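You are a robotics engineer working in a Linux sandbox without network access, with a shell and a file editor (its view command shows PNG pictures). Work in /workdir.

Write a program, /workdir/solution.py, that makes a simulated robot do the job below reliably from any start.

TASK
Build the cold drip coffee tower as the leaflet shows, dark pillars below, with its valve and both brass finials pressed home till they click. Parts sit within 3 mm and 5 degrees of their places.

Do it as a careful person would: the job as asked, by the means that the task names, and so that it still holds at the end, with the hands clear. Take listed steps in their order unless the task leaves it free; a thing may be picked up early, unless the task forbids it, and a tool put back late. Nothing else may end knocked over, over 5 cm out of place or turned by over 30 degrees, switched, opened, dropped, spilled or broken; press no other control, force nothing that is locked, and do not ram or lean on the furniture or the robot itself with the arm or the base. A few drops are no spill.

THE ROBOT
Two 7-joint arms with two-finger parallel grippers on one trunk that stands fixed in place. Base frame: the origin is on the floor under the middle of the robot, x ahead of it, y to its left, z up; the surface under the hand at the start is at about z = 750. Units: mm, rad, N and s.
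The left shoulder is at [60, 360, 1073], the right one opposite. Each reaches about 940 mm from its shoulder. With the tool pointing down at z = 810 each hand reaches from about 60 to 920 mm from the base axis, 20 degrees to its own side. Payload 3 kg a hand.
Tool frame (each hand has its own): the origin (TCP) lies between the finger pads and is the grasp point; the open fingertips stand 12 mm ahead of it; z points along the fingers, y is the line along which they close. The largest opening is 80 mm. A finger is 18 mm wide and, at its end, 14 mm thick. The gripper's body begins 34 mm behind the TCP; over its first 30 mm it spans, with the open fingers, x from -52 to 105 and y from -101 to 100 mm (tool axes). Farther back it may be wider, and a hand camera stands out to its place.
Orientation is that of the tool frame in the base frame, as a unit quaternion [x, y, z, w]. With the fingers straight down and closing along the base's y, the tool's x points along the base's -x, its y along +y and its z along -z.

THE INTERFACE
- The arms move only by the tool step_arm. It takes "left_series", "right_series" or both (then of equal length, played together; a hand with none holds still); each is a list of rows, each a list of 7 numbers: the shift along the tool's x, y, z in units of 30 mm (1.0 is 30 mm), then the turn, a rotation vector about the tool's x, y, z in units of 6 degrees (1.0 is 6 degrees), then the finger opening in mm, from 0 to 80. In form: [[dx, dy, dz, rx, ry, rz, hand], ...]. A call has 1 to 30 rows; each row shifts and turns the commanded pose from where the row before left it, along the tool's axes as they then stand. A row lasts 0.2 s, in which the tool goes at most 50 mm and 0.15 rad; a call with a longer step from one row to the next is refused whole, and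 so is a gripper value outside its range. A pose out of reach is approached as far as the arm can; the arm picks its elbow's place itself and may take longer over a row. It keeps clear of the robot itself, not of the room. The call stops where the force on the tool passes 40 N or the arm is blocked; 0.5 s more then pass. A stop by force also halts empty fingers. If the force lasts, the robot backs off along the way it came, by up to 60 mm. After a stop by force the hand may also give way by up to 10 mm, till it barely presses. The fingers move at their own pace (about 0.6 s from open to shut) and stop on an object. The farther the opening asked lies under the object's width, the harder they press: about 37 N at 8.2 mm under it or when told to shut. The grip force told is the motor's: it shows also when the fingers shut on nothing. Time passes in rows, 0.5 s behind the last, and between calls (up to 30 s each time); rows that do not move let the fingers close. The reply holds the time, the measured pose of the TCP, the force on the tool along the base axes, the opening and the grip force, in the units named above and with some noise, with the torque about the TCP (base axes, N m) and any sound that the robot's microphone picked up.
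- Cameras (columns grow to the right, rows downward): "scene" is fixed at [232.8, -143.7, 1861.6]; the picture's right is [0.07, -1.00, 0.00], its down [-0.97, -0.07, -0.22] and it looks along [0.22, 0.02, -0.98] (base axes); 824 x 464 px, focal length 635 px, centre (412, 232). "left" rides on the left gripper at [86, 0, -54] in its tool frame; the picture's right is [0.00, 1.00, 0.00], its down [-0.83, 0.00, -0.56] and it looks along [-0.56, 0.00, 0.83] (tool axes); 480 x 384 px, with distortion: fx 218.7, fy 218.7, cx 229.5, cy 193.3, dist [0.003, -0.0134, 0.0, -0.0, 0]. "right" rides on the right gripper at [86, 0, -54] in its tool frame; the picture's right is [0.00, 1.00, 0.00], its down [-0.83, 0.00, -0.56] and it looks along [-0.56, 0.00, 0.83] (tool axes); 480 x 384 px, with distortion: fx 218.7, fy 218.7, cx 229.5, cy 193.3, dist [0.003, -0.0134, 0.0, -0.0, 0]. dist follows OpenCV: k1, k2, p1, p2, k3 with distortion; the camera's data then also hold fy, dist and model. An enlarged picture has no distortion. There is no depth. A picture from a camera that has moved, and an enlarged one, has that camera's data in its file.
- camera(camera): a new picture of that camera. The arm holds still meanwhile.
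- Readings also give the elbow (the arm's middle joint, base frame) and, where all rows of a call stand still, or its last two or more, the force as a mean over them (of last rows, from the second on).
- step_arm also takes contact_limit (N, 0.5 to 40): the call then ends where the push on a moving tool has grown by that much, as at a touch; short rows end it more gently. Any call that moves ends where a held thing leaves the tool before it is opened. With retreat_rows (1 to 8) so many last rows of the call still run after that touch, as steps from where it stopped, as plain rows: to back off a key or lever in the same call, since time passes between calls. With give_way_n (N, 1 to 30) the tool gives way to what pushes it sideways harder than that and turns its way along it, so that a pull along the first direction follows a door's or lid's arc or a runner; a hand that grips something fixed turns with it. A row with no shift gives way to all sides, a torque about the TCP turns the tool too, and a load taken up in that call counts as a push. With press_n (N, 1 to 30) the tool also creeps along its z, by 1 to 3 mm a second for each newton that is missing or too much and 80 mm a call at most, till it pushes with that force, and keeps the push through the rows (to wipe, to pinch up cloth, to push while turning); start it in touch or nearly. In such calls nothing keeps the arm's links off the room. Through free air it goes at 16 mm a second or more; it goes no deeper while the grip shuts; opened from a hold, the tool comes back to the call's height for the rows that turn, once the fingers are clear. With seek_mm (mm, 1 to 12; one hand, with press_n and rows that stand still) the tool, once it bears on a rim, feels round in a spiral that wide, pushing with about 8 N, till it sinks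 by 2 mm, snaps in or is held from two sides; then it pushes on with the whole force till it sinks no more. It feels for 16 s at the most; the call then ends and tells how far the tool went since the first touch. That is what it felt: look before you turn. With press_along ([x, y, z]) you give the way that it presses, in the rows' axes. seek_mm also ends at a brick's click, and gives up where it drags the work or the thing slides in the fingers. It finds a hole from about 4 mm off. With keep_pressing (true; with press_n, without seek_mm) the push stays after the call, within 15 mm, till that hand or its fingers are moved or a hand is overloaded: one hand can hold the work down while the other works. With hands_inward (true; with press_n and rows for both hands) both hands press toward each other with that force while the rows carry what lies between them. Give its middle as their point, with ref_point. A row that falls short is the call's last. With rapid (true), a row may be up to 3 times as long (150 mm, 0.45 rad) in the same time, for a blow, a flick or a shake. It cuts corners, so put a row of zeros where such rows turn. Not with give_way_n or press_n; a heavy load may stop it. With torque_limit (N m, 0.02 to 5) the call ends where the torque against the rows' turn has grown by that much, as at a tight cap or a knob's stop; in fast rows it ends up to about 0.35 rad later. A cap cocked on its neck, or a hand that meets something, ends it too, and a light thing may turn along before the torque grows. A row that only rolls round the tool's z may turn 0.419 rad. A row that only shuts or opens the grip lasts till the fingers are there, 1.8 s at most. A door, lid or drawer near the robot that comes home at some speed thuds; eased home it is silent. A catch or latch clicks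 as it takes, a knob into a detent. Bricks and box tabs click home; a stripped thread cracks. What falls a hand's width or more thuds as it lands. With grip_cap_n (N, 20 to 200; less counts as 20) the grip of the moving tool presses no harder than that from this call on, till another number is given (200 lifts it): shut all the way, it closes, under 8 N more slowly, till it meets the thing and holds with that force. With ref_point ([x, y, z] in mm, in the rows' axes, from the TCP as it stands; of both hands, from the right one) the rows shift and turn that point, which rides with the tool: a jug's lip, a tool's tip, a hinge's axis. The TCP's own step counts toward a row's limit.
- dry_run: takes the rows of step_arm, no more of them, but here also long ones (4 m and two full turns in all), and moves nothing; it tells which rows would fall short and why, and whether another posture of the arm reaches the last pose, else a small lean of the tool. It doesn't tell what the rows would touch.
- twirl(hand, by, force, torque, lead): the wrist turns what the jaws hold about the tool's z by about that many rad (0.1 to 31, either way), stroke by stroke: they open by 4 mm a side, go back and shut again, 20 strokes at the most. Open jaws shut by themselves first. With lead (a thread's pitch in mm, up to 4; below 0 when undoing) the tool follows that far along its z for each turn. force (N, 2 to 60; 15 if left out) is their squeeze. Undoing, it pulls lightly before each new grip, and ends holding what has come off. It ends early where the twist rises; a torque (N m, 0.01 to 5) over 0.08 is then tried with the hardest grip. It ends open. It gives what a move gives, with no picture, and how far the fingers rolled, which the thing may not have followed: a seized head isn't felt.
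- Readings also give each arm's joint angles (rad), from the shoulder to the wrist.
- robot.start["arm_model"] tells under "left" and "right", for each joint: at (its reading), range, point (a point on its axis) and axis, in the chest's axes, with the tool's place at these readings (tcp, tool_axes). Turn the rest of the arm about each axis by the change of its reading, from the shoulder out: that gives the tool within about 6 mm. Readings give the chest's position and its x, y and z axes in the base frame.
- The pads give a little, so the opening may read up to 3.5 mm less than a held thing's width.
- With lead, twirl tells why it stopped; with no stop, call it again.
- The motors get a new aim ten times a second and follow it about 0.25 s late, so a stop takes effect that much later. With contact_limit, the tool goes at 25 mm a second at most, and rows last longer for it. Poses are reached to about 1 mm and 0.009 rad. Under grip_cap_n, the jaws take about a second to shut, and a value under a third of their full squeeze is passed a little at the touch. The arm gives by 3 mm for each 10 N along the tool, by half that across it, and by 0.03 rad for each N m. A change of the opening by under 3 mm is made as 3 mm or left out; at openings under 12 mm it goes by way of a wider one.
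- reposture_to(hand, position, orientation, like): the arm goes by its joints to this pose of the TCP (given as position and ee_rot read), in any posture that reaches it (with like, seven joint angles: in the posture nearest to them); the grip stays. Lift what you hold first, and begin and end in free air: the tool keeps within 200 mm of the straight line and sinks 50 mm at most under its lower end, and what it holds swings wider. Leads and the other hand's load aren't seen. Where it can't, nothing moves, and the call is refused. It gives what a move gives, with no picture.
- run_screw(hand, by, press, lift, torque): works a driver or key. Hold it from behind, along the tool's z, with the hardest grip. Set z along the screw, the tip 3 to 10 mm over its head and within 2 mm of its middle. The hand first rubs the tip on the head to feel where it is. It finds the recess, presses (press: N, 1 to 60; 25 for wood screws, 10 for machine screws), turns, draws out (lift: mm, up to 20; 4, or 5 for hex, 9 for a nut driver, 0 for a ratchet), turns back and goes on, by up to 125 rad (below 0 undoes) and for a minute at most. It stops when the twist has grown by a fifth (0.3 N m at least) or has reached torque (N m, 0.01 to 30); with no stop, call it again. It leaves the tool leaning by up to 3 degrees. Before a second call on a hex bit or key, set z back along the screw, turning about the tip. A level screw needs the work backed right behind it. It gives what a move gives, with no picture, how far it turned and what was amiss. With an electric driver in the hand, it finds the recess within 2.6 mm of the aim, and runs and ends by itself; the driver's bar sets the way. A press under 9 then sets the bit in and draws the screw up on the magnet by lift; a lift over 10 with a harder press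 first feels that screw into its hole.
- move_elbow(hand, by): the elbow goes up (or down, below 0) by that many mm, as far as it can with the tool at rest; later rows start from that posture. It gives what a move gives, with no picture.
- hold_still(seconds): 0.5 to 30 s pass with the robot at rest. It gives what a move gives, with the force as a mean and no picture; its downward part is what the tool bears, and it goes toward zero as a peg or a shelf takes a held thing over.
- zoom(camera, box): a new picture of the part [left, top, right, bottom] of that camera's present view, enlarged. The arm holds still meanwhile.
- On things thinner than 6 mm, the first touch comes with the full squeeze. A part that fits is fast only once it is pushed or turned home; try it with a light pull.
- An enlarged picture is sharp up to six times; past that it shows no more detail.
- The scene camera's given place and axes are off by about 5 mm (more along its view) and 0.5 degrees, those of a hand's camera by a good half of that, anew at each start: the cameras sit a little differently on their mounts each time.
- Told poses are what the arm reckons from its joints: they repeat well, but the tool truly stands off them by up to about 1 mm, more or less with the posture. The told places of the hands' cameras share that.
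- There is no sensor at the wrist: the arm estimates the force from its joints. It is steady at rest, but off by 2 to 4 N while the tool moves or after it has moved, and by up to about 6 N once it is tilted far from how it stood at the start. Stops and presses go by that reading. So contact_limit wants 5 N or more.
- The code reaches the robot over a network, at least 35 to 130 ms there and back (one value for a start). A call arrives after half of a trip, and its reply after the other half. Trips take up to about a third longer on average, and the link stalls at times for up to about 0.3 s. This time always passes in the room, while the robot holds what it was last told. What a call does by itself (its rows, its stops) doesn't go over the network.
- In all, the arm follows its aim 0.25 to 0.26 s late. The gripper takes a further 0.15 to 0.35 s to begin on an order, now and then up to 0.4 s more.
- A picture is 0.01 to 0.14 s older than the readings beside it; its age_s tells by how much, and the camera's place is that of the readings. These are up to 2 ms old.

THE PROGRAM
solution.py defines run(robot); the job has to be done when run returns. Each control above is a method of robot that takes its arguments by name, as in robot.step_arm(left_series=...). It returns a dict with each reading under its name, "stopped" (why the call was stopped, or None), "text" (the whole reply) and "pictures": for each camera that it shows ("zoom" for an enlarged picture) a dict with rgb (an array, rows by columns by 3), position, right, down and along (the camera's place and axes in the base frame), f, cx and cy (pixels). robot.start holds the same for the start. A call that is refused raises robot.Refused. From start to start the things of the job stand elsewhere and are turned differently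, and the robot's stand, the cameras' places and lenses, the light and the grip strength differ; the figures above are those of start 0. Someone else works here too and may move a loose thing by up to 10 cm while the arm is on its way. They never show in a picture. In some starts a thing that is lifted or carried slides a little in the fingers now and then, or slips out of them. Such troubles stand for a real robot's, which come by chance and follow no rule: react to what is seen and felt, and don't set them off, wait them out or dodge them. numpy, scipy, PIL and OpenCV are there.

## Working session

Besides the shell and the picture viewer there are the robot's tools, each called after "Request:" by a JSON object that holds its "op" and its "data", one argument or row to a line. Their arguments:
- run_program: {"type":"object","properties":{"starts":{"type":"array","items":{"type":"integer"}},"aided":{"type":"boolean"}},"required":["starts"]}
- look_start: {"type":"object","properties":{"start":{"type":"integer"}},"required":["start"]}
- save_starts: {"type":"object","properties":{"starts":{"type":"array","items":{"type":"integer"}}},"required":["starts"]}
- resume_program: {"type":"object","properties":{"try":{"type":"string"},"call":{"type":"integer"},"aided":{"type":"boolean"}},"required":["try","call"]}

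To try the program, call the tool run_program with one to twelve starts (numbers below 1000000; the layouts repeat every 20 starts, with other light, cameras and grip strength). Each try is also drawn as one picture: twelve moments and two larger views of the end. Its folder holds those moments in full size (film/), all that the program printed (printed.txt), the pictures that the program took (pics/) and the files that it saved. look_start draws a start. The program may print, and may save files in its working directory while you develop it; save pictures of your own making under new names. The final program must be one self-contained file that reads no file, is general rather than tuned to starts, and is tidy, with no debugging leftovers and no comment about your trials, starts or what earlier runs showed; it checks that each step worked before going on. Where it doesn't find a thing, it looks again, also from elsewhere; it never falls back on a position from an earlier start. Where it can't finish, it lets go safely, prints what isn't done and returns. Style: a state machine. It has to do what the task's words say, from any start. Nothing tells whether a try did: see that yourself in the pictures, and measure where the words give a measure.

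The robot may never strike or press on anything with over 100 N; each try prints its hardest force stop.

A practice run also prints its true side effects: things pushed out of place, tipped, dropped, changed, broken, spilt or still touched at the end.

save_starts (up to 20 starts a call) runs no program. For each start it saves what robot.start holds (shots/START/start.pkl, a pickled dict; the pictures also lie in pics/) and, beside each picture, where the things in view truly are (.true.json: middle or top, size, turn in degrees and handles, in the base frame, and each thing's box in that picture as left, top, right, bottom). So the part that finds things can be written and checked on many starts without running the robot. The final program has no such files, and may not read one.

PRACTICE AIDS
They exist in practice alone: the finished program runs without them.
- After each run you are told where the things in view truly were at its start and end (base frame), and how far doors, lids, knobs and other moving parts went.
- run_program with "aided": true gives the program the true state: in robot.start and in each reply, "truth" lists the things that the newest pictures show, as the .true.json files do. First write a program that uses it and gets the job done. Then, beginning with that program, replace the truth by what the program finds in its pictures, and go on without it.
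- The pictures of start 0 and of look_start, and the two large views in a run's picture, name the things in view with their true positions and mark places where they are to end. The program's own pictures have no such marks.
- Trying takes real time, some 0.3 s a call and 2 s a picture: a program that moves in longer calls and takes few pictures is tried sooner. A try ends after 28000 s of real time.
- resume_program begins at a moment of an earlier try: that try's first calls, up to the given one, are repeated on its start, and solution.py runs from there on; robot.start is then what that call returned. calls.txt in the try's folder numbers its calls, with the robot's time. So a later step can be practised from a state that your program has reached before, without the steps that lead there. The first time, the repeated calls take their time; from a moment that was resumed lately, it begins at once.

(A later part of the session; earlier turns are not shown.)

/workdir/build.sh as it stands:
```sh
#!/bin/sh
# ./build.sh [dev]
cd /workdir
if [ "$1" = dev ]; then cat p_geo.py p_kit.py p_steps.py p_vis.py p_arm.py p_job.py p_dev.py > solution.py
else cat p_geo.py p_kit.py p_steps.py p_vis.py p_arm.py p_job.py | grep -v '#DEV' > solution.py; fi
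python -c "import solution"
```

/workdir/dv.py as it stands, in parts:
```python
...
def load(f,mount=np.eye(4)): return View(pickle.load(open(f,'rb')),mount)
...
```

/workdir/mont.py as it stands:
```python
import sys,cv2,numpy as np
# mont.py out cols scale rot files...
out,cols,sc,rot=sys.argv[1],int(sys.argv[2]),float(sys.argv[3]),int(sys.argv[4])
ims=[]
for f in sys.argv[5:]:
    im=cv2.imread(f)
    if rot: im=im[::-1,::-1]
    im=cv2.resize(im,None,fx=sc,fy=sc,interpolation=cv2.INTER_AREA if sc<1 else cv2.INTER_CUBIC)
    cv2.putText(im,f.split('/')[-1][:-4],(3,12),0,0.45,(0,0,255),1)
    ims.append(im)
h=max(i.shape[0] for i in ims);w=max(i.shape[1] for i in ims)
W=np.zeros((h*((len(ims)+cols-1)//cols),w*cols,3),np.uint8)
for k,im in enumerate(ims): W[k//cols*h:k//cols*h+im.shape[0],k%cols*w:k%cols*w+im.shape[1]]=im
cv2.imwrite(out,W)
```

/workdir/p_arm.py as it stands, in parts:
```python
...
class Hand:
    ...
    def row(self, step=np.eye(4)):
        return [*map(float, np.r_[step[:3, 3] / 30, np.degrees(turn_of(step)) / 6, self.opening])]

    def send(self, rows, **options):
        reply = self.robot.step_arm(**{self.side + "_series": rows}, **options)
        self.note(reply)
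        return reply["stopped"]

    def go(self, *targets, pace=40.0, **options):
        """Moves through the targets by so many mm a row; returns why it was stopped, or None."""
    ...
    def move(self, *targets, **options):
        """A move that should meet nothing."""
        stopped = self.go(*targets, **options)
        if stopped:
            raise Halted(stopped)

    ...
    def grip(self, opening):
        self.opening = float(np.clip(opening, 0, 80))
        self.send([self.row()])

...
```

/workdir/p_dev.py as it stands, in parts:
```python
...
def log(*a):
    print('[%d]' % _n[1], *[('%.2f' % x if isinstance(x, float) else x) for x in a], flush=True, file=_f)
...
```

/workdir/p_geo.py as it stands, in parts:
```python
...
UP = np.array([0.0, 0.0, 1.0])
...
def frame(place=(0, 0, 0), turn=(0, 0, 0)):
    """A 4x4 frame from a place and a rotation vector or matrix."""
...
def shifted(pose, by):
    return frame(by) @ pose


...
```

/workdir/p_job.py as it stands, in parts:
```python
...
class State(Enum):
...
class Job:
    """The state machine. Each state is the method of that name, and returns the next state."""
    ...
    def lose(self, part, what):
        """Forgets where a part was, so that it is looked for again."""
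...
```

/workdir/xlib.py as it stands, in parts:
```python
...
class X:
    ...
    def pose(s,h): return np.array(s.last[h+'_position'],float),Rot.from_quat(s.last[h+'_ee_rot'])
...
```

Request:
{"op": "run_program", "data": {
  "starts": [25,27,39,52,38,43,42,41]
}}

```text
start 25: the program ran to its end; ended at 722 s after 490 calls; force stops 0; side effects: none; picture: runs/026_start25/film.png
truly, at the start (base frame, mm): drip tower foot middle [663.0, 0.0, 766.0], turned -87.0 degrees; tower deck middle [594.0, 371.0, 766.0], turned -91.0 degrees; tower deck middle [510.0, 372.0, 766.0], turned -91.0 degrees; long dark pillar middle [596.0, 255.0, 812.0], turned -91.0 degrees; long dark pillar middle [594.0, 191.0, 812.0], turned -91.0 degrees; short pale pillar middle [530.0, 256.0, 802.0], turned -91.0 degrees; short pale pillar middle [528.0, 192.0, 802.0], turned -91.0 degrees; white drip spreader middle [455.0, 197.0, 762.0], turned -91.0 degrees; glass carafe middle [576.0, -212.0, 786.0], turned -89.0 degrees; black drip catcher middle [472.0, -214.0, 762.0], turned -89.0 degrees; glass brew cylinder middle [578.0, -311.0, 782.0], turned -89.0 degrees; steel coffee filter middle [474.0, -314.0, 778.0], turned -89.0 degrees; glass water tank middle [580.0, -415.0, 785.0], turned -89.0 degrees; wooden tank cover middle [476.0, -418.0, 765.0], turned -89.0 degrees; brass finial middle [445.0, 423.0, 767.0], turned -91.0 degrees; brass finial middle [444.0, 361.0, 767.0], turned -91.0 degrees
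truly, at the end (base frame, mm): drip tower foot middle [663.0, 0.0, 766.0], turned -87.0 degrees; tower deck middle [663.0, 0.0, 863.0], turned -87.0 degrees; tower deck middle [664.0, 0.0, 945.0], turned -87.0 degrees; long dark pillar middle [666.0, -62.0, 824.0], turned -91.0 degrees; long dark pillar middle [660.0, 62.0, 824.0], turned -125.0 degrees; short pale pillar middle [666.0, -62.0, 916.0], turned -88.0 degrees; short pale pillar middle [660.0, 62.0, 916.0], turned -119.0 degrees; white drip spreader middle [663.0, 0.0, 920.0], turned -139.0 degrees; glass carafe middle [663.0, 0.0, 798.0], turned -91.0 degrees; black drip catcher middle [663.0, 0.0, 831.0], turned -59.0 degrees; glass brew cylinder middle [663.0, 0.0, 882.0], turned -89.0 degrees; steel coffee filter middle [663.0, 0.0, 894.0], turned -87.0 degrees; glass water tank middle [664.0, 0.0, 967.0], turned -88.0 degrees; wooden tank cover middle [663.0, -1.0, 1002.0], turned -92.0 degrees; brass finial middle [666.0, -62.0, 963.0], turned -91.0 degrees; brass finial middle [660.0, 62.0, 963.0], turned -64.0 degrees
The tower is built.

start 27: the program ran to its end; ended at 740 s after 507 calls; force stops 0; side effects: none; picture: runs/026_start27/film.png
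truly, at the start (base frame, mm): drip tower foot middle [600.0, 55.0, 766.0], turned -90.0 degrees; tower deck middle [551.0, 410.0, 766.0], turned -88.0 degrees; tower deck middle [467.0, 407.0, 766.0], turned -88.0 degrees; long dark pillar middle [559.0, 295.0, 812.0], turned -88.0 degrees; long dark pillar middle [562.0, 231.0, 812.0], turned -88.0 degrees; short pale pillar middle [493.0, 292.0, 802.0], turned -88.0 degrees; short pale pillar middle [496.0, 228.0, 802.0], turned -88.0 degrees; white drip spreader middle [422.0, 229.0, 762.0], turned -88.0 degrees; glass carafe middle [542.0, -153.0, 786.0], turned -93.0 degrees; black drip catcher middle [438.0, -147.0, 762.0], turned -93.0 degrees; glass brew cylinder middle [536.0, -253.0, 782.0], turned -93.0 degrees; steel coffee filter middle [432.0, -247.0, 778.0], turned -93.0 degrees; glass water tank middle [530.0, -357.0, 785.0], turned -93.0 degrees; wooden tank cover middle [426.0, -351.0, 765.0], turned -93.0 degrees; brass finial middle [399.0, 455.0, 767.0], turned -88.0 degrees; brass finial middle [402.0, 393.0, 767.0], turned -88.0 degrees
truly, at the end (base frame, mm): drip tower foot middle [600.0, 55.0, 766.0], turned -90.0 degrees; tower deck middle [600.0, 55.0, 863.0], turned -90.0 degrees; tower deck middle [600.0, 55.0, 945.0], turned -90.0 degrees; long dark pillar middle [600.0, -7.0, 824.0], turned -91.0 degrees; long dark pillar middle [600.0, 117.0, 824.0], turned -61.0 degrees; short pale pillar middle [600.0, -8.0, 916.0], turned -91.0 degrees; short pale pillar middle [600.0, 117.0, 916.0], turned -57.0 degrees; white drip spreader middle [601.0, 55.0, 920.0], turned -135.0 degrees; glass carafe middle [600.0, 55.0, 798.0], turned -93.0 degrees; black drip catcher middle [600.0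, 55.0, 831.0], turned -67.0 degrees; glass brew cylinder middle [601.0, 55.0, 882.0], turned -93.0 degrees; steel coffee filter middle [601.0, 55.0, 894.0], turned -96.0 degrees; glass water tank middle [600.0, 55.0, 967.0], turned -94.0 degrees; wooden tank cover middle [600.0, 55.0, 1002.0], turned -90.0 degrees; brass finial middle [600.0, -8.0, 963.0], turned -89.0 degrees; brass finial middle [600.0, 117.0, 963.0], turned -72.0 degrees
Step 3: the drip catcher is not between the fingers.
The tower is built.

start 39: the program ran to its end; ended at 768 s after 532 calls; force stops 0; side effects: none; picture: runs/026_start39/film.png
truly, at the start (base frame, mm): drip tower foot middle [496.0, -99.0, 766.0], turned -86.0 degrees; tower deck middle [463.0, 278.0, 766.0], turned -90.0 degrees; tower deck middle [379.0, 278.0, 766.0], turned -90.0 degrees; long dark pillar middle [467.0, 162.0, 812.0], turned -90.0 degrees; long dark pillar middle [467.0, 98.0, 812.0], turned -90.0 degrees; short pale pillar middle [401.0, 162.0, 802.0], turned -90.0 degrees; short pale pillar middle [401.0, 98.0, 802.0], turned -90.0 degrees; white drip spreader middle [327.0, 102.0, 762.0], turned -90.0 degrees; glass carafe middle [444.0, -263.0, 786.0], turned -89.0 degrees; black drip catcher middle [340.0, -264.0, 762.0], turned -89.0 degrees; glass brew cylinder middle [445.0, -362.0, 782.0], turned -89.0 degrees; steel coffee filter middle [341.0, -364.0, 778.0], turned -89.0 degrees; glass water tank middle [446.0, -466.0, 785.0], turned -89.0 degrees; wooden tank cover middle [342.0, -468.0, 765.0], turned -89.0 degrees; brass finial middle [313.0, 328.0, 767.0], turned -90.0 degrees; brass finial middle [313.0, 266.0, 767.0], turned -90.0 degrees
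truly, at the end (base frame, mm): drip tower foot middle [496.0, -99.0, 766.0], turned -86.0 degrees; tower deck middle [496.0, -100.0, 863.0], turned -86.0 degrees; tower deck middle [496.0, -100.0, 945.0], turned -86.0 degrees; long dark pillar middle [501.0, -161.0, 824.0], turned -90.0 degrees; long dark pillar middle [491.0, -38.0, 824.0], turned -120.0 degrees; short pale pillar middle [501.0, -161.0, 916.0], turned -91.0 degrees; short pale pillar middle [491.0, -38.0, 916.0], turned -120.0 degrees; white drip spreader middle [496.0, -101.0, 920.0], turned -133.0 degrees; glass carafe middle [496.0, -100.0, 798.0], turned -89.0 degrees; black drip catcher middle [496.0, -99.0, 831.0], turned -118.0 degrees; glass brew cylinder middle [497.0, -100.0, 882.0], turned -89.0 degrees; steel coffee filter middle [496.0, -100.0, 894.0], turned -88.0 degrees; glass water tank middle [495.0, -99.0, 967.0], turned -90.0 degrees; wooden tank cover middle [496.0, -99.0, 1002.0], turned -89.0 degrees; brass finial middle [501.0, -161.0, 963.0], turned -90.0 degrees; brass finial middle [491.0, -38.0, 963.0], turned -58.0 degrees
Step 12: the deck slipped out of the fingers.
The tower is built.

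start 52: the program ran to its end; ended at 735 s after 483 calls; force stops 0; side effects: none; picture: runs/026_start52/film.png
truly, at the start (base frame, mm): drip tower foot middle [711.0, -49.0, 766.0], turned -104.0 degrees; tower deck middle [644.0, 325.0, 766.0], turned -87.0 degrees; tower deck middle [560.0, 320.0, 766.0], turned -87.0 degrees; long dark pillar middle [654.0, 209.0, 812.0], turned -87.0 degrees; long dark pillar middle [658.0, 145.0, 812.0], turned -87.0 degrees; short pale pillar middle [588.0, 205.0, 802.0], turned -87.0 degrees; short pale pillar middle [592.0, 142.0, 802.0], turned -87.0 degrees; white drip spreader middle [518.0, 141.0, 762.0], turned -87.0 degrees; glass carafe middle [635.0, -235.0, 786.0], turned -91.0 degrees; black drip catcher middle [531.0, -233.0, 762.0], turned -91.0 degrees; glass brew cylinder middle [634.0, -335.0, 782.0], turned -91.0 degrees; steel coffee filter middle [530.0, -333.0, 778.0], turned -91.0 degrees; glass water tank middle [632.0, -439.0, 785.0], turned -91.0 degrees; wooden tank cover middle [528.0, -437.0, 765.0], turned -91.0 degrees; brass finial middle [491.0, 366.0, 767.0], turned -87.0 degrees; brass finial middle [495.0, 304.0, 767.0], turned -87.0 degrees
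truly, at the end (base frame, mm): drip tower foot middle [711.0, -49.0, 766.0], turned -104.0 degrees; tower deck middle [711.0, -50.0, 863.0], turned -104.0 degrees; tower deck middle [711.0, -49.0, 945.0], turned -104.0 degrees; long dark pillar middle [697.0, -109.0, 824.0], turned -84.0 degrees; long dark pillar middle [726.0, 11.0, 824.0], turned -59.0 degrees; short pale pillar middle [697.0, -110.0, 916.0], turned -90.0 degrees; short pale pillar middle [726.0, 10.0, 916.0], turned -59.0 degrees; white drip spreader middle [711.0, -50.0, 920.0], turned -129.0 degrees; glass carafe middle [711.0, -49.0, 798.0], turned -88.0 degrees; black drip catcher middle [711.0, -49.0, 831.0], turned -118.0 degrees; glass brew cylinder middle [712.0, -50.0, 882.0], turned -88.0 degrees; steel coffee filter middle [711.0, -50.0, 894.0], turned -90.0 degrees; glass water tank middle [712.0, -50.0, 967.0], turned -94.0 degrees; wooden tank cover middle [711.0, -50.0, 1002.0], turned -94.0 degrees; brass finial middle [697.0, -110.0, 963.0], turned -84.0 degrees; brass finial middle [726.0, 10.0, 963.0], turned -69.0 degrees
The tower is built.

start 38: the program ran to its end; ended at 728 s after 482 calls; force stops 0; side effects: none; picture: runs/026_start38/film.png
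truly, at the start (base frame, mm): drip tower foot middle [601.0, 100.0, 766.0], turned -96.0 degrees; tower deck middle [550.0, 480.0, 766.0], turned -92.0 degrees; tower deck middle [466.0, 483.0, 766.0], turned -92.0 degrees; long dark pillar middle [550.0, 364.0, 812.0], turned -92.0 degrees; long dark pillar middle [548.0, 300.0, 812.0], turned -92.0 degrees; short pale pillar middle [484.0, 366.0, 802.0], turned -92.0 degrees; short pale pillar middle [482.0, 302.0, 802.0], turned -92.0 degrees; white drip spreader middle [408.0, 309.0, 762.0], turned -92.0 degrees; glass carafe middle [529.0, -81.0, 786.0], turned -90.0 degrees; black drip catcher middle [425.0, -80.0, 762.0], turned -90.0 degrees; glass brew cylinder middle [528.0, -181.0, 782.0], turned -90.0 degrees; steel coffee filter middle [424.0, -180.0, 778.0], turned -90.0 degrees; glass water tank middle [527.0, -285.0, 785.0], turned -90.0 degrees; wooden tank cover middle [423.0, -284.0, 765.0], turned -90.0 degrees; brass finial middle [402.0, 535.0, 767.0], turned -92.0 degrees; brass finial middle [400.0, 473.0, 767.0], turned -92.0 degrees
truly, at the end (base frame, mm): drip tower foot middle [601.0, 100.0, 766.0], turned -96.0 degrees; tower deck middle [601.0, 100.0, 863.0], turned -97.0 degrees; tower deck middle [601.0, 99.0, 945.0], turned -96.0 degrees; long dark pillar middle [594.0, 38.0, 824.0], turned -92.0 degrees; long dark pillar middle [608.0, 161.0, 824.0], turned -125.0 degrees; short pale pillar middle [594.0, 38.0, 916.0], turned -93.0 degrees; short pale pillar middle [608.0, 161.0, 916.0], turned -121.0 degrees; white drip spreader middle [602.0, 99.0, 920.0], turned -135.0 degrees; glass carafe middle [600.0, 100.0, 798.0], turned -91.0 degrees; black drip catcher middle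 [600.0, 99.0, 831.0], turned -117.0 degrees; glass brew cylinder middle [601.0, 99.0, 882.0], turned -93.0 degrees; steel coffee filter middle [602.0, 99.0, 894.0], turned -93.0 degrees; glass water tank middle [602.0, 99.0, 967.0], turned -91.0 degrees; wooden tank cover middle [601.0, 100.0, 1002.0], turned -90.0 degrees; brass finial middle [594.0, 38.0, 963.0], turned -94.0 degrees; brass finial middle [608.0, 161.0, 963.0], turned -59.0 degrees
The tower is built.

start 43: the program ran to its end; ended at 764 s after 510 calls; force stops 0; side effects: none; picture: runs/026_start43/film.png
truly, at the start (base frame, mm): drip tower foot middle [500.0, -45.0, 766.0], turned -90.0 degrees; tower deck middle [456.0, 304.0, 766.0], turned -89.0 degrees; tower deck middle [372.0, 303.0, 766.0], turned -89.0 degrees; long dark pillar middle [461.0, 188.0, 812.0], turned -89.0 degrees; long dark pillar middle [462.0, 124.0, 812.0], turned -89.0 degrees; short pale pillar middle [395.0, 188.0, 802.0], turned -89.0 degrees; short pale pillar middle [396.0, 124.0, 802.0], turned -89.0 degrees; white drip spreader middle [322.0, 127.0, 762.0], turned -89.0 degrees; glass carafe middle [440.0, -236.0, 786.0], turned -92.0 degrees; glass brew cylinder middle [436.0, -336.0, 782.0], turned -92.0 degrees; glass water tank middle [433.0, -440.0, 785.0], turned -92.0 degrees; brass finial middle [305.0, 353.0, 767.0], turned -89.0 degrees; brass finial middle [306.0, 291.0, 767.0], turned -89.0 degrees; brass drip valve middle [321.0, 191.0, 797.0], turned -89.0 degrees; green ice cream ball middle [631.0, -288.0, 779.0], turned -50.0 degrees; blue ice cream ball middle [613.0, -320.0, 779.0], turned -10.0 degrees
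truly, at the end (base frame, mm): drip tower foot middle [500.0, -45.0, 766.0], turned -90.0 degrees; tower deck middle [500.0, -45.0, 863.0], turned -90.0 degrees; tower deck middle [499.0, -45.0, 945.0], turned -90.0 degrees; long dark pillar middle [500.0, -107.0, 824.0], turned -87.0 degrees; long dark pillar middle [500.0, 17.0, 824.0], turned -116.0 degrees; short pale pillar middle [500.0, -107.0, 916.0], turned -91.0 degrees; short pale pillar middle [500.0, 17.0, 916.0], turned -60.0 degrees; white drip spreader middle [499.0, -45.0, 920.0], turned -136.0 degrees; glass carafe middle [500.0, -45.0, 798.0], turned -95.0 degrees; black drip catcher middle [500.0, -46.0, 831.0], turned -119.0 degrees; glass brew cylinder middle [500.0, -45.0, 882.0], turned -89.0 degrees; steel coffee filter middle [500.0, -45.0, 894.0], turned -92.0 degrees; glass water tank middle [499.0, -44.0, 967.0], turned -88.0 degrees; wooden tank cover middle [499.0, -44.0, 1002.0], turned -92.0 degrees; brass finial middle [500.0, -107.0, 963.0], turned -92.0 degrees; brass finial middle [500.0, 17.0, 963.0], turned -42.0 degrees
The tower is built.

start 42: the program ran to its end; ended at 708 s after 488 calls; force stops 0; side effects: none; picture: runs/026_start42/film.png
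truly, at the start (base frame, mm): drip tower foot middle [649.0, -49.0, 766.0], turned 2.0 degrees; tower deck middle [599.0, 406.0, 766.0], turned -89.0 degrees; tower deck middle [515.0, 404.0, 766.0], turned -89.0 degrees; long dark pillar middle [606.0, 290.0, 812.0], turned -89.0 degrees; long dark pillar middle [607.0, 226.0, 812.0], turned -89.0 degrees; short pale pillar middle [540.0, 288.0, 802.0], turned -89.0 degrees; short pale pillar middle [541.0, 224.0, 802.0], turned -89.0 degrees; white drip spreader middle [467.0, 227.0, 762.0], turned -89.0 degrees; glass carafe middle [590.0, -199.0, 786.0], turned -88.0 degrees; black drip catcher middle [486.0, -202.0, 762.0], turned -88.0 degrees; glass brew cylinder middle [593.0, -299.0, 782.0], turned -88.0 degrees; steel coffee filter middle [489.0, -302.0, 778.0], turned -88.0 degrees; glass water tank middle [595.0, -403.0, 785.0], turned -88.0 degrees; wooden tank cover middle [491.0, -406.0, 765.0], turned -88.0 degrees; brass finial middle [448.0, 452.0, 767.0], turned -89.0 degrees; brass finial middle [449.0, 390.0, 767.0], turned -89.0 degrees
truly, at the end (base frame, mm): drip tower foot middle [649.0, -49.0, 766.0], turned 2.0 degrees; tower deck middle [649.0, -49.0, 863.0], turned -178.0 degrees; tower deck middle [649.0, -50.0, 945.0], turned -179.0 degrees; long dark pillar middle [587.0, -51.0, 824.0], turned -89.0 degrees; long dark pillar middle [711.0, -47.0, 824.0], turned -62.0 degrees; short pale pillar middle [587.0, -51.0, 916.0], turned -91.0 degrees; short pale pillar middle [711.0, -48.0, 916.0], turned -65.0 degrees; white drip spreader middle [650.0, -48.0, 920.0], turned -137.0 degrees; glass carafe middle [650.0, -49.0, 798.0], turned -86.0 degrees; black drip catcher middle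 [649.0, -49.0, 831.0], turned -58.0 degrees; glass brew cylinder middle [650.0, -48.0, 882.0], turned -89.0 degrees; steel coffee filter middle [650.0, -48.0, 894.0], turned -90.0 degrees; glass water tank middle [650.0, -50.0, 967.0], turned -89.0 degrees; wooden tank cover middle [650.0, -50.0, 1002.0], turned -85.0 degrees; brass finial middle [587.0, -51.0, 963.0], turned -86.0 degrees; brass finial middle [711.0, -48.0, 963.0], turned -64.0 degrees
The tower is built.

start 41: the program ran to its end; ended at 828 s after 549 calls; force stops 0; side effects: none; picture: runs/026_start41/film.png
truly, at the start (base frame, mm): drip tower foot middle [511.0, -105.0, 766.0], turned -98.0 degrees; tower deck middle [463.0, 278.0, 766.0], turned -90.0 degrees; tower deck middle [379.0, 278.0, 766.0], turned -90.0 degrees; long dark pillar middle [467.0, 162.0, 812.0], turned -90.0 degrees; long dark pillar middle [467.0, 98.0, 812.0], turned -90.0 degrees; short pale pillar middle [401.0, 162.0, 802.0], turned -90.0 degrees; short pale pillar middle [401.0, 98.0, 802.0], turned -90.0 degrees; white drip spreader middle [327.0, 102.0, 762.0], turned -90.0 degrees; glass carafe middle [432.0, -284.0, 786.0], turned -87.0 degrees; black drip catcher middle [328.0, -289.0, 762.0], turned -87.0 degrees; glass brew cylinder middle [437.0, -383.0, 782.0], turned -87.0 degrees; steel coffee filter middle [333.0, -389.0, 778.0], turned -87.0 degrees; glass water tank middle [442.0, -487.0, 785.0], turned -87.0 degrees; wooden tank cover middle [338.0, -492.0, 765.0], turned -87.0 degrees; brass finial middle [313.0, 328.0, 767.0], turned -90.0 degrees; brass finial middle [313.0, 266.0, 767.0], turned -90.0 degrees
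truly, at the end (base frame, mm): drip tower foot middle [511.0, -105.0, 766.0], turned -98.0 degrees; tower deck middle [511.0, -105.0, 863.0], turned -99.0 degrees; tower deck middle [510.0, -105.0, 945.0], turned -99.0 degrees; long dark pillar middle [501.0, -166.0, 824.0], turned -93.0 degrees; long dark pillar middle [520.0, -44.0, 824.0], turned -63.0 degrees; short pale pillar middle [501.0, -166.0, 916.0], turned -93.0 degrees; short pale pillar middle [520.0, -44.0, 916.0], turned -57.0 degrees; white drip spreader middle [509.0, -106.0, 920.0], turned -138.0 degrees; glass carafe middle [510.0, -105.0, 798.0], turned -88.0 degrees; black drip catcher middle [510.0, -105.0, 831.0], turned -62.0 degrees; glass brew cylinder middle [510.0, -105.0, 882.0], turned -84.0 degrees; steel coffee filter middle [510.0, -105.0, 894.0], turned -81.0 degrees; glass water tank middle [510.0, -106.0, 967.0], turned -84.0 degrees; wooden tank cover middle [510.0, -106.0, 1002.0], turned -90.0 degrees; brass finial middle [501.0, -166.0, 963.0], turned -92.0 degrees; brass finial middle [520.0, -44.0, 963.0], turned -155.0 degrees
Step 13: the finial is not where it was.
The tower is built.
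```

```bash
cd /workdir; cp p_*.py bak/; python sm.py runs/026_*; cat runs/026_start43/printed.txt | tail -5; ls runs/026_start43/film
```

```text
runs/026_start25 snaps 3 | worst: hover 0.76(tank) both 0.80(filter) low 0.81(spreader) held 0.79(spreader) board 0.83(tank) check 0.82(filter) guide 0.85(filter)
     cover [476] held 0.94 [0.37 0.48 6.48] [-0.25 -0.65 0. ] 26.60
runs/026_start27 snaps 3 | worst: hover 0.76(filter) both 0.84(spreader) low 0.00(catcher) held 0.82(spreader) board 0.84(cylinder) check 0.79(filter) guide 0.73(spreader)
     catcher [95] SETBACK the drip catcher is not between the fingers
runs/026_start38 snaps 3 | worst: hover 0.78(filter) both 0.82(spreader) low 0.74(spreader) held 0.75(filter) board 0.83(cylinder) check 0.79(spreader) guide 0.83(spreader)
runs/026_start39 snaps 3 | worst: hover 0.78(filter) both 0.84(spreader) low 0.83(spreader) held 0.82(spreader) board 0.84(tank) check 0.81(spreader) guide 0.76(cover)
     [107] catcher right lean 10 yaw 30/-0
     [234] filter right lean 15 yaw -0/0
     deck [350] TEXT stopped in row 1 (left hand): the held thing left the tool; the commanded pose is now the measured one [[378.6, 230.
     deck [351] SETBACK the deck slipped out of the fingers
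     [391] finial left lean 15 yaw -30/-0
     [421] finial left lean 20 yaw 0/-0
     [507] cover right lean 10 yaw -0/-0
runs/026_start41 snaps 3 | worst: hover 0.76(filter) both 0.47(finial) low 0.79(filter) held 0.83(spreader) board 0.84(valve) check 0.81(spreader) guide 0.74(finial)
     [257] filter right lean 15 yaw 0/0
     [390] finial left lean 15 yaw -30/-0
     finial [396] SETBACK the finial is not where it was
     [410] 9.21 [520.78 lean 10 yaw 60/0
     [441] finial left lean 20 yaw 0/0
     [524] cover right lean 10 yaw 0/-0
runs/026_start42 snaps 3 | worst: hover 0.75(filter) both 0.79(spreader) low 0.80(spreader) held 0.82(spreader) board 0.72(cylinder) check 0.78(cylinder) guide 0.78(filter)
runs/026_start43 snaps 3 | worst: hover 0.76(filter) both 0.81(filter) low 0.81(filter) held 0.78(finial) board 0.84(cylinder) check 0.81(spreader) guide 0.78(filter)
     [108] catcher right lean 10 yaw 30/0
     [235] filter right lean 15 yaw -0/0
     deck [352] held 0.93 [0.62 1.59 0.06] [0.01 0.11 0.02] 53.40
     [368] finial left lean 20 yaw -45/-0
     [400] finial left lean 20 yaw 0/-0
     finial [411] held 0.88 [-0.8 0.7 2.2] [ 1.69 -0.58 0.06] 19.80
     [485] cover right lean 15 yaw 0/0
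runs/026_start52 snaps 3 | worst: hover 0.80(filter) both 0.82(filter) low 0.83(spreader) held 0.84(spreader) board 0.84(cylinder) check 0.81(spreader) guide 0.85(filter)
     [373] finial left lean 10 yaw 0/0
     [427] valve left lean 10 yaw -0/-0
The tower is built.
00_0s.png
01_29s.png
02_46s.png
03_80s.png
04_189s.png
05_235s.png
06_278s.png
07_348s.png
08_431s.png
09_535s.png
10_630s.png
11_764s.png
```

View /workdir/runs/026_start43/film.png

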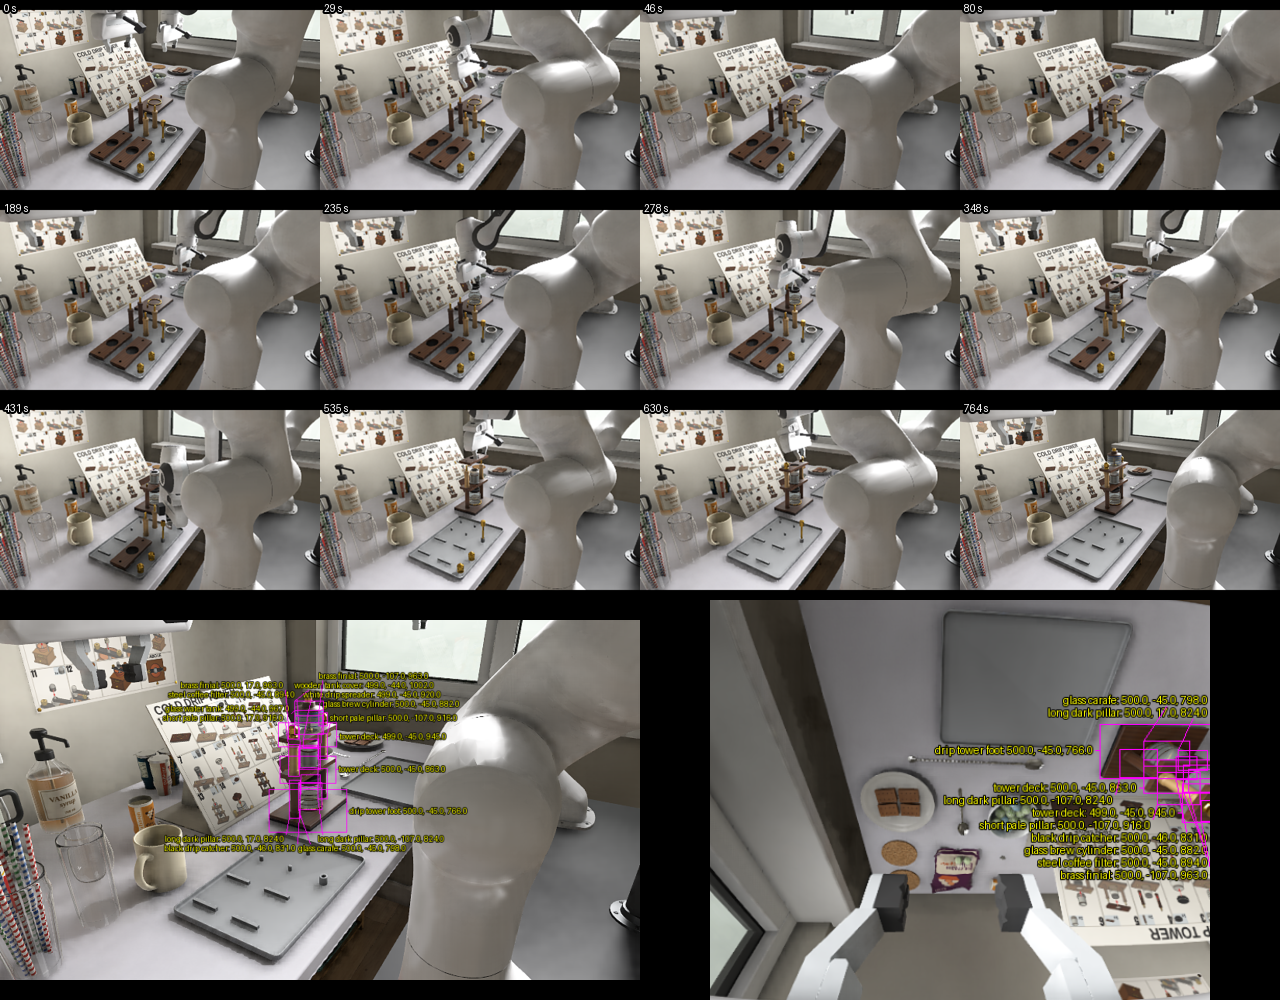

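```bash
cd /workdir; for s in 42 25 43; do echo $s; ls runs/026_start$s/st*.pkl | sed 's/.*st\([0-9]*\).pkl/\1/' | tr '\n' ' '; echo; done; grep -n "==" runs/026_start25/log.txt; sed -n 1,60p runs/026_start39/log.txt | cut -c1-150 | head -5; grep -A14 "left the tool" runs/026_start39/log.txt | cut -c1-200
```

```text
42
034 056 081 107 133 157 183 209 234 262 289 315 341 374 402 427 460 487 
25
036 058 083 109 135 159 185 211 236 264 291 317 343 374 406 431 462 489 
43
036 080 105 131 157 181 207 233 258 286 313 339 365 398 426 451 483 509 
34:[61] == carafe right -0.00 0.00 -0.00
47:[86] == drip catcher right -30.00 0.00 0.00
61:[113] == dark pillar left 30.00 0.00 -0.00
73:[137] == dark pillar left -0.00 0.00 -0.00
85:[161] == deck left -1.04 0.00 2.89
100:[189] == brew cylinder right -0.00 0.00 -0.00
112:[213] == coffee filter right 0.00 0.00 0.00
127:[241] == drip spreader left 45.00 0.00 0.00
142:[268] == pale pillar left 30.00 0.00 0.00
156:[294] == pale pillar left 0.00 0.00 0.00
169:[319] == deck left -0.99 0.00 2.72
184:[346] == finial left -30.00 0.00 0.00
201:[376] == finial left 0.00 0.00 0.00
219:[409] == water tank right -0.00 0.00 0.00
231:[434] == valve left 0.00 0.00 0.00
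248:[465] == tank cover right -0.00 0.00 0.00
[32]   found foot 0.90 [ 496.99 -101.11  750.  ]
[35]   view 0.93 [ 1.92  0.95 -4.35]
[37]   view 0.91 [-0.91 -0.47 -3.46]
[39]   view 0.93 [-1.35  0.06 -4.7 ]
[41]   view 0.96 [-0.05  1.12 -4.29]
[350]    TEXT stopped in row 1 (left hand): the held thing left the tool; the commanded pose is now the measured one [[378.6, 230.6, 798.2]]
[351] SETBACK the deck slipped out of the fingers
[361]   found deck 0.95 [381.77 276.55 761.  ]
[363] hover 0.94 [-0.01  0.22 -0.18] 0.94 0.09
[363] == deck left -0.81 0.00 3.99
[366] hover 0.97 [-0.83  0.82 -0.  ] 0.97 0.08
[368] both 0.95 [-0.09 -0.03  0.08] 0.95 [-0.07 -0.03  0.07] 0.13
[370] low 0.98 [0.   0.41 0.24] err [ 0.32  0.2  -0.76]
[371] width 53.60 56.30 [-0.1  0.9  3.2]
[374] held 0.98 [ 0.62  1.33 -0.31] [0.07 0.02 0.02] 53.60
[375] board 0.96 [-0.05 -0.55  0.04] 0.13
[376] guide 0.98 [ 0.09  0.5  -0.  ] [-0.16  0.12 -0.  ]
[377] guide 0.95 [0.02 0.3  0.  ] [-0.09  0.4   0.  ]
[381]  rim [0. 0.] [ 0.04 -0.52 18.48] [0.3 0.1 1.5] 
[382]  at 3 [ 0.34 -0.02  2.98] [ 1.  -1.8  0.7] 
```

```bash
cd /workdir; cat > hook_drop.py <<'E'
import json
CFG = json.load(open('/workdir/hookcfg.json'))
_carry = Job.carry
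def _dropping(self):
    d = CFG['drops'].pop(str(len(self.built)), None)
    if d is None:
        return _carry(self)
    hand = self.hand
    up = shifted(hand.aim, UP * d[0])
    hand.move(up, pace=15)
    to = shifted(up, [d[1], d[2], 0]) @ frame(turn=UP * np.radians(d[4] if len(d) > 4 else 0)) @ frame(turn=(0, np.radians(d[3]), 0))
    hand.move(to, pace=15)
    if len(d) > 5:
        hand.go(shifted(to, -UP * d[5]), pace=8, contact_limit=7)
    log('HOOK drop', self.part.kind.name, hand.pose[:3, 3])
    hand.grip(min(80, self.part.kind.width + 14))
    hand.send([hand.row()] * 5)
    self.part.pose = hand.pose @ self.grip
    return self.lose(self.part, 'test drop')
Job.carry = _dropping
_plan2 = Job.plan
def _stopping(self):
    if len(self.built) >= CFG['until']:
        return State.DONE
    return _plan2(self)
Job.plan = _stopping
E
cp hook_drop.py hook.py
echo '{"drops":{"3":[120,-20,30,12],"4":[110,0,0,-10]},"until":5}' > hookcfg.json
echo /workdir/runs/026_start25/st109.pkl > resume.txt; ./build.sh dev
```

```text
(no output)
```

Request:
{"op": "resume_program", "data": {
  "try": "026_start25",
  "call": 109
}}

```text
start 25: the program ran to its end; ended at 457 s after 144 calls; force stops 0; side effects: none; picture: runs/027_start25/film.png
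truly, at the start (base frame, mm): drip tower foot middle [663.0, 0.0, 766.0], turned -87.0 degrees; tower deck middle [594.0, 371.0, 766.0], turned -91.0 degrees; tower deck middle [510.0, 372.0, 766.0], turned -91.0 degrees; long dark pillar middle [596.0, 255.0, 812.0], turned -91.0 degrees; long dark pillar middle [594.0, 191.0, 812.0], turned -91.0 degrees; short pale pillar middle [530.0, 256.0, 802.0], turned -91.0 degrees; short pale pillar middle [528.0, 192.0, 802.0], turned -91.0 degrees; white drip spreader middle [455.0, 197.0, 762.0], turned -91.0 degrees; glass carafe middle [576.0, -212.0, 786.0], turned -89.0 degrees; black drip catcher middle [472.0, -214.0, 762.0], turned -89.0 degrees; glass brew cylinder middle [578.0, -311.0, 782.0], turned -89.0 degrees; steel coffee filter middle [474.0, -314.0, 778.0], turned -89.0 degrees; glass water tank middle [580.0, -415.0, 785.0], turned -89.0 degrees; wooden tank cover middle [476.0, -418.0, 765.0], turned -89.0 degrees; brass finial middle [445.0, 423.0, 767.0], turned -91.0 degrees; brass finial middle [444.0, 361.0, 767.0], turned -91.0 degrees
truly, at the end (base frame, mm): drip tower foot middle [663.0, 0.0, 766.0], turned -87.0 degrees; tower deck middle [594.0, 371.0, 766.0], turned -91.0 degrees; tower deck middle [510.0, 372.0, 766.0], turned -91.0 degrees; long dark pillar middle [660.0, 62.0, 824.0], turned -91.0 degrees; long dark pillar middle [666.0, -62.0, 824.0], turned -161.0 degrees; short pale pillar middle [530.0, 256.0, 802.0], turned -91.0 degrees; short pale pillar middle [528.0, 192.0, 802.0], turned -91.0 degrees; white drip spreader middle [455.0, 197.0, 762.0], turned -91.0 degrees; glass carafe middle [663.0, 0.0, 798.0], turned -91.0 degrees; black drip catcher middle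 [663.0, 0.0, 831.0], turned -59.0 degrees; glass brew cylinder middle [578.0, -311.0, 782.0], turned -89.0 degrees; steel coffee filter middle [474.0, -314.0, 778.0], turned -89.0 degrees; glass water tank middle [580.0, -415.0, 785.0], turned -89.0 degrees; wooden tank cover middle [476.0, -418.0, 765.0], turned -89.0 degrees; brass finial middle [445.0, 423.0, 767.0], turned -91.0 degrees; brass finial middle [444.0, 361.0, 767.0], turned -91.0 degrees
Step 4: test drop.
Step 5: test drop.
Step 5: a move was stopped (stopped in row 6 (left hand): the force on the tool changed by as much as was asked; the commanded pose now lies on the row's line, as far along as the tool got).
```

```bash
cd /workdir; cut -c1-220 runs/027_start25/log.txt; ls runs/027_start25/*.jpg | tr '\n' ' '
```

```text
[112]  near dark pillar 0.95 [ 1.32  0.02 -0.69] 0.95 0.13
[113] hover 0.96 [ 0.8  -0.19 -0.49] 0.96 0.09
[113] == dark pillar left 30.00 0.00 -0.00
[116] hover 0.94 [ 0.32  0.31 -0.51] 0.94 0.16
[118] both 0.93 [0.05 0.09 0.31] 0.93 [0.01 0.06 0.47] 0.10
[120] low 0.96 [-0.01  0.09  0.37] err [ 0.71  0.04 -0.65]
[121] width 19.60 22 [-1.  -0.1  1.1]
[123] HOOK drop dark pillar [575.1 221.  963.1]
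[124]    TEXT heard: thud [[575.2, 221.0, 963.1]]
[126] SETBACK test drop
[136]   found dark pillar 0.92 [559.03 212.08 754.  ]
[138]  near dark pillar 0.91 [ 0.95 -0.82 -0.83] 0.91 0.28
[139] hover 0.96 [ 0.78  0.09 -0.18] 0.96 0.20
[139] == dark pillar left -0.00 0.00 -0.00
[142] hover 0.96 [-0.14 -0.28 -0.18] 0.96 0.25
[144] both 0.96 [-0.12  0.04  0.35] 0.96 [-0.15  0.03  0.41] 0.26
[146] low 0.98 [0.04 0.09 0.28] err [ 0.11  0.23 -0.95]
[147] width 19.60 22 [-0.1  0.1  1.2]
[150] held 0.96 [0.24 0.24 0.01] [ 0.42  0.27 -0.  ] 19.60
[151] board 0.90 [-0.7   0.29 -0.37] -0.00
[155]  rim [0. 0.] [ 0.61  0.15 12.38] [-0.4 -0.9  1.5] 
[156]  at 3 [0.51 0.15 2.48] [-0.7 -0.6  1.1] 
[157]  at -3 [ 0.63 -0.05 -0.02] [-1.4 -0.2  6.4] 
[161] check 0.95 [ 0.13 -0.03  0.06] 0.28
[163]  near pale pillar 0.91 [0.59 0.35 0.25] 0.91 0.10
[164]  near pale pillar 0.93 [ 0.78  0.09 -0.  ] 0.93 0.02
[165] hover 0.94 [-0.06  0.63  0.05] 0.94 0.04
[165] == dark pillar left 0.00 0.00 -0.00
[168] hover 0.94 [-0.06 -0.01 -0.27] 0.94 0.12
[170] both 0.93 [0.03 0.02 0.49] 0.93 [-0.02  0.01  0.68] 0.07
[172] low 0.97 [-0.06 -0.    0.3 ] err [-0.31 -0.57 -0.29]
[173] width 20.00 22 [0.5 0.2 2.2]
[175] HOOK drop dark pillar [559.4 212.4 953.5]
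[176]    TEXT heard: thud [[559.2, 212.3, 953.5]]
[178] SETBACK test drop
[188]   found dark pillar 0.93 [691.74 339.34 764.81]
[190] hover 0.83 [ 4.46  2.   -2.13] 0.83 90.20
[190] == dark pillar left -43.12 90.20 -13.12 cost 20.90 [521.77 -57.42 764.09]
[193] hover 0.92 [ 1.11 -0.91 -2.01] 0.92 90.38
[194] SETBACK a move was stopped (stopped in row 6 (left hand): the force on the tool changed by as much as was asked; the commanded pose now lies on the row's line, as far along as the tool got)
[197] hover 0.91 [-1.77 -2.5  -0.53] 0.91 90.38
[197] == dark pillar left -43.11 100.38 -13.11 cost 20.93 [521.77 -57.41 765.47]
[200] hover 0.83 [ 1.95 -1.82 -2.29] 0.83 90.43
[202] both 0.79 [-0.62  0.83  1.12] 0.85 [-1.43  1.76  1.86] 90.01
[204] low 0.89 [0.05 0.34 0.48] err [ 0.01 -0.33 -0.6 ]
[205] width 19.60 22 [-0.7 -0.2  2.6]
[209] set down [ 0.17 -0.24 -0.53] [-0.5  0.   0.8]
[214] hover 0.95 [ 0.18  0.16 -0.9 ] 0.95 90.40
[214] == dark pillar right -12.16 52.40 -0.00 cost 1.32 [506.84   0.44 840.04]
[217] hover 0.96 [ 0.14 -0.06 -0.46] 0.96 90.40
[219] both 0.95 [-0.05  0.11 -0.04] 0.96 [-0.08  0.12 -0.19] 90.19
[221] low 0.96 [-0.11 -0.02  0.12] err [0.01 0.51 0.21]
[222] width 19.60 22 [ 2.9 -1.1  2. ]
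[226] set down [-1.02 -0.08  0.44] [ 1.5 -0.4  0.6]
[231] hover 0.97 [-0.24  0.31 -0.53] 0.97 0.11
[231] == dark pillar left 0.00 0.00 -0.00
[234] hover 0.97 [ 0.12  0.01 -0.27] 0.97 0.21
[236] both 0.95 [0.01 0.15 0.31] 0.95 [-0.04  0.15  0.52] 0.12
[238] low 0.98 [-0.01  0.2   0.1 ] err [ 0.02  0.32 -0.18]
[239] width 19.60 22 [-0.1 -0.2  0.1]
[242] held 0.95 [-0.03 -0.35 -0.35] [ 0.39  0.03 -0.  ] 19.60
[243] board 0.89 [-0.2  -0.08  0.18] -0.01
[247]  rim [0. 0.] [ 0.09  0.01 12.47] [-1.2 -0.4  0.8] 
[248]  at 3 [-0.11  0.01  3.27] [-0.2  0.2  1.8] 
[249]  at -3 [-0.19  0.01 -0.23] [-1.3 -0.1  6.1] 
[253] check 0.97 [-0.13  0.13 -0.79] 0.66
runs/027_start25/o112.jpg runs/027_start25/o113.jpg runs/027_start25/o116.jpg runs/027_start25/o120.jpg runs/027_start25/o138.jpg runs/027_start25/o139.jpg runs/027_start25/o142.jpg runs/027_start25/o146.jpg runs/027_start25/o150.jpg runs/027_start25/o151.jpg runs/027_start25/o161.jpg runs/027_start25/o163.jpg runs/027_start25/o164.jpg runs/027_start25/o165.jpg runs/027_start25/o168.jpg runs/027_start25/o172.jpg runs/027_start25/o190.jpg runs/027_start25/o193.jpg runs/027_start25/o197.jpg runs/027_start25/o200.jpg runs/027_start25/o204.jpg runs/027_start25/o214.jpg runs/027_start25/o217.jpg runs/027_start25/o221.jpg runs/027_start25/o231.jpg runs/027_start25/o234.jpg runs/027_start25/o238.jpg runs/027_start25/o242.jpg runs/027_start25/o243.jpg runs/027_start25/o253.jpg runs/027_start25/pan136.jpg runs/027_start25/pan188.jpg 
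```

```bash
cd /workdir; python mont.py v/m.png 2 0.55 0 runs/027_start25/pan136.jpg runs/027_start25/pan188.jpg; python mont.py v/m2.png 4 0.7 1 runs/027_start25/o190.jpg runs/027_start25/o193.jpg runs/027_start25/o200.jpg runs/027_start25/o204.jpg
```

```text
(no output)
```

View /workdir/v/m.png

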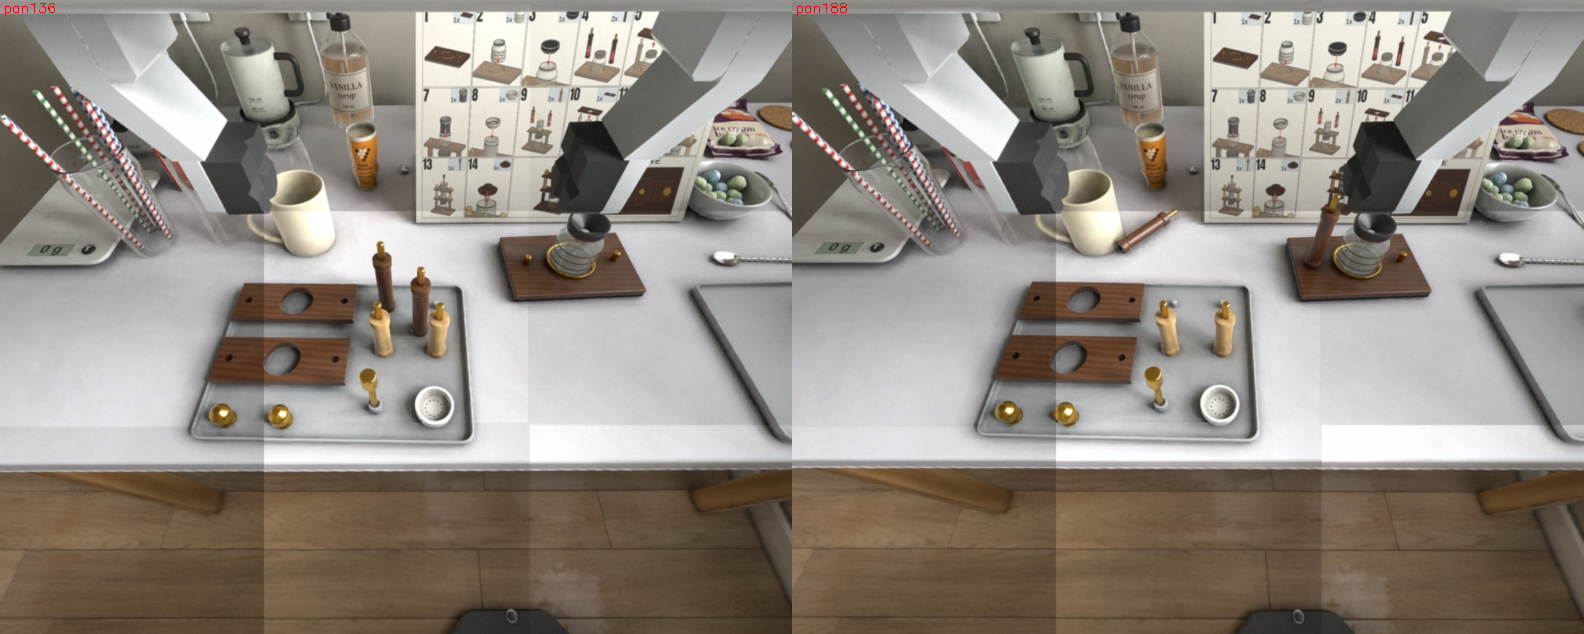

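View /workdir/v/m2.png

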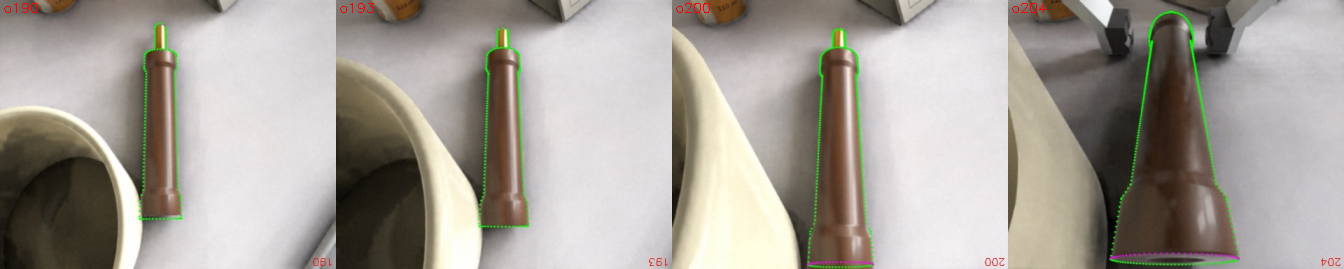

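```bash
cd /workdir; echo '{"drops":{"6":[60,0,0,40,0,35],"7":[60,30,0,40,40,35],"9":[70,30,0,-25,0,45],"12":[50,20,0,45,0,32],"13":[120,30,-40,-30]},"until":14}' > hookcfg.json
echo /workdir/runs/026_start25/st185.pkl > resume.txt; ./build.sh dev
```

```text
(no output)
```

Request:
{"op": "resume_program", "data": {
  "try": "026_start25",
  "call": 185
}}

```text
start 25: the program ran to its end; ended at 1505 s after 534 calls; force stops 0; side effects: none; picture: runs/028_start25/film.png
truly, at the start (base frame, mm): drip tower foot middle [663.0, 0.0, 766.0], turned -87.0 degrees; tower deck middle [594.0, 371.0, 766.0], turned -91.0 degrees; tower deck middle [510.0, 372.0, 766.0], turned -91.0 degrees; long dark pillar middle [596.0, 255.0, 812.0], turned -91.0 degrees; long dark pillar middle [594.0, 191.0, 812.0], turned -91.0 degrees; short pale pillar middle [530.0, 256.0, 802.0], turned -91.0 degrees; short pale pillar middle [528.0, 192.0, 802.0], turned -91.0 degrees; white drip spreader middle [455.0, 197.0, 762.0], turned -91.0 degrees; glass carafe middle [576.0, -212.0, 786.0], turned -89.0 degrees; black drip catcher middle [472.0, -214.0, 762.0], turned -89.0 degrees; glass brew cylinder middle [578.0, -311.0, 782.0], turned -89.0 degrees; steel coffee filter middle [474.0, -314.0, 778.0], turned -89.0 degrees; glass water tank middle [580.0, -415.0, 785.0], turned -89.0 degrees; wooden tank cover middle [476.0, -418.0, 765.0], turned -89.0 degrees; brass finial middle [445.0, 423.0, 767.0], turned -91.0 degrees; brass finial middle [444.0, 361.0, 767.0], turned -91.0 degrees
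truly, at the end (base frame, mm): drip tower foot middle [663.0, 0.0, 766.0], turned -87.0 degrees; tower deck middle [663.0, 0.0, 863.0], turned -87.0 degrees; tower deck middle [663.0, 0.0, 945.0], turned -87.0 degrees; long dark pillar middle [666.0, -62.0, 824.0], turned -91.0 degrees; long dark pillar middle [660.0, 62.0, 824.0], turned -124.0 degrees; short pale pillar middle [666.0, -62.0, 916.0], turned -90.0 degrees; short pale pillar middle [660.0, 62.0, 916.0], turned -37.0 degrees; white drip spreader middle [663.0, 0.0, 920.0], turned -133.0 degrees; glass carafe middle [663.0, 0.0, 798.0], turned -91.0 degrees; black drip catcher middle [663.0, 0.0, 831.0], turned -59.0 degrees; glass brew cylinder middle [663.0, 0.0, 882.0], turned -89.0 degrees; steel coffee filter middle [663.0, 0.0, 894.0], turned -76.0 degrees; glass water tank middle [580.0, -415.0, 785.0], turned -89.0 degrees; wooden tank cover middle [476.0, -418.0, 765.0], turned -89.0 degrees; brass finial middle [666.0, -62.0, 964.0], turned -103.0 degrees; brass finial middle [660.0, 62.0, 964.0], turned 157.0 degrees
Step 7: test drop.
Step 8: test drop.
Step 8: the coffee filter is not where it was.
Step 10: test drop.
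Step 10: the fingers don't get down to the pale pillar.
Step 10: the fingers don't get down to the pale pillar.
Step 10: the fingers don't get down to the pale pillar.
Step 10: the fingers don't get down to the pale pillar.
Step 10: the fingers don't get down to the pale pillar.
Step 10: the fingers don't get down to the pale pillar.
Step 10: the fingers don't get down to the pale pillar.
Step 12: a move was stopped (stopped in row 6 (left hand): the held thing left the tool; the commanded pose is now the measured one).
Step 12: the deck slipped out of the fingers.
Step 13: test drop.
Step 14: test drop.
```

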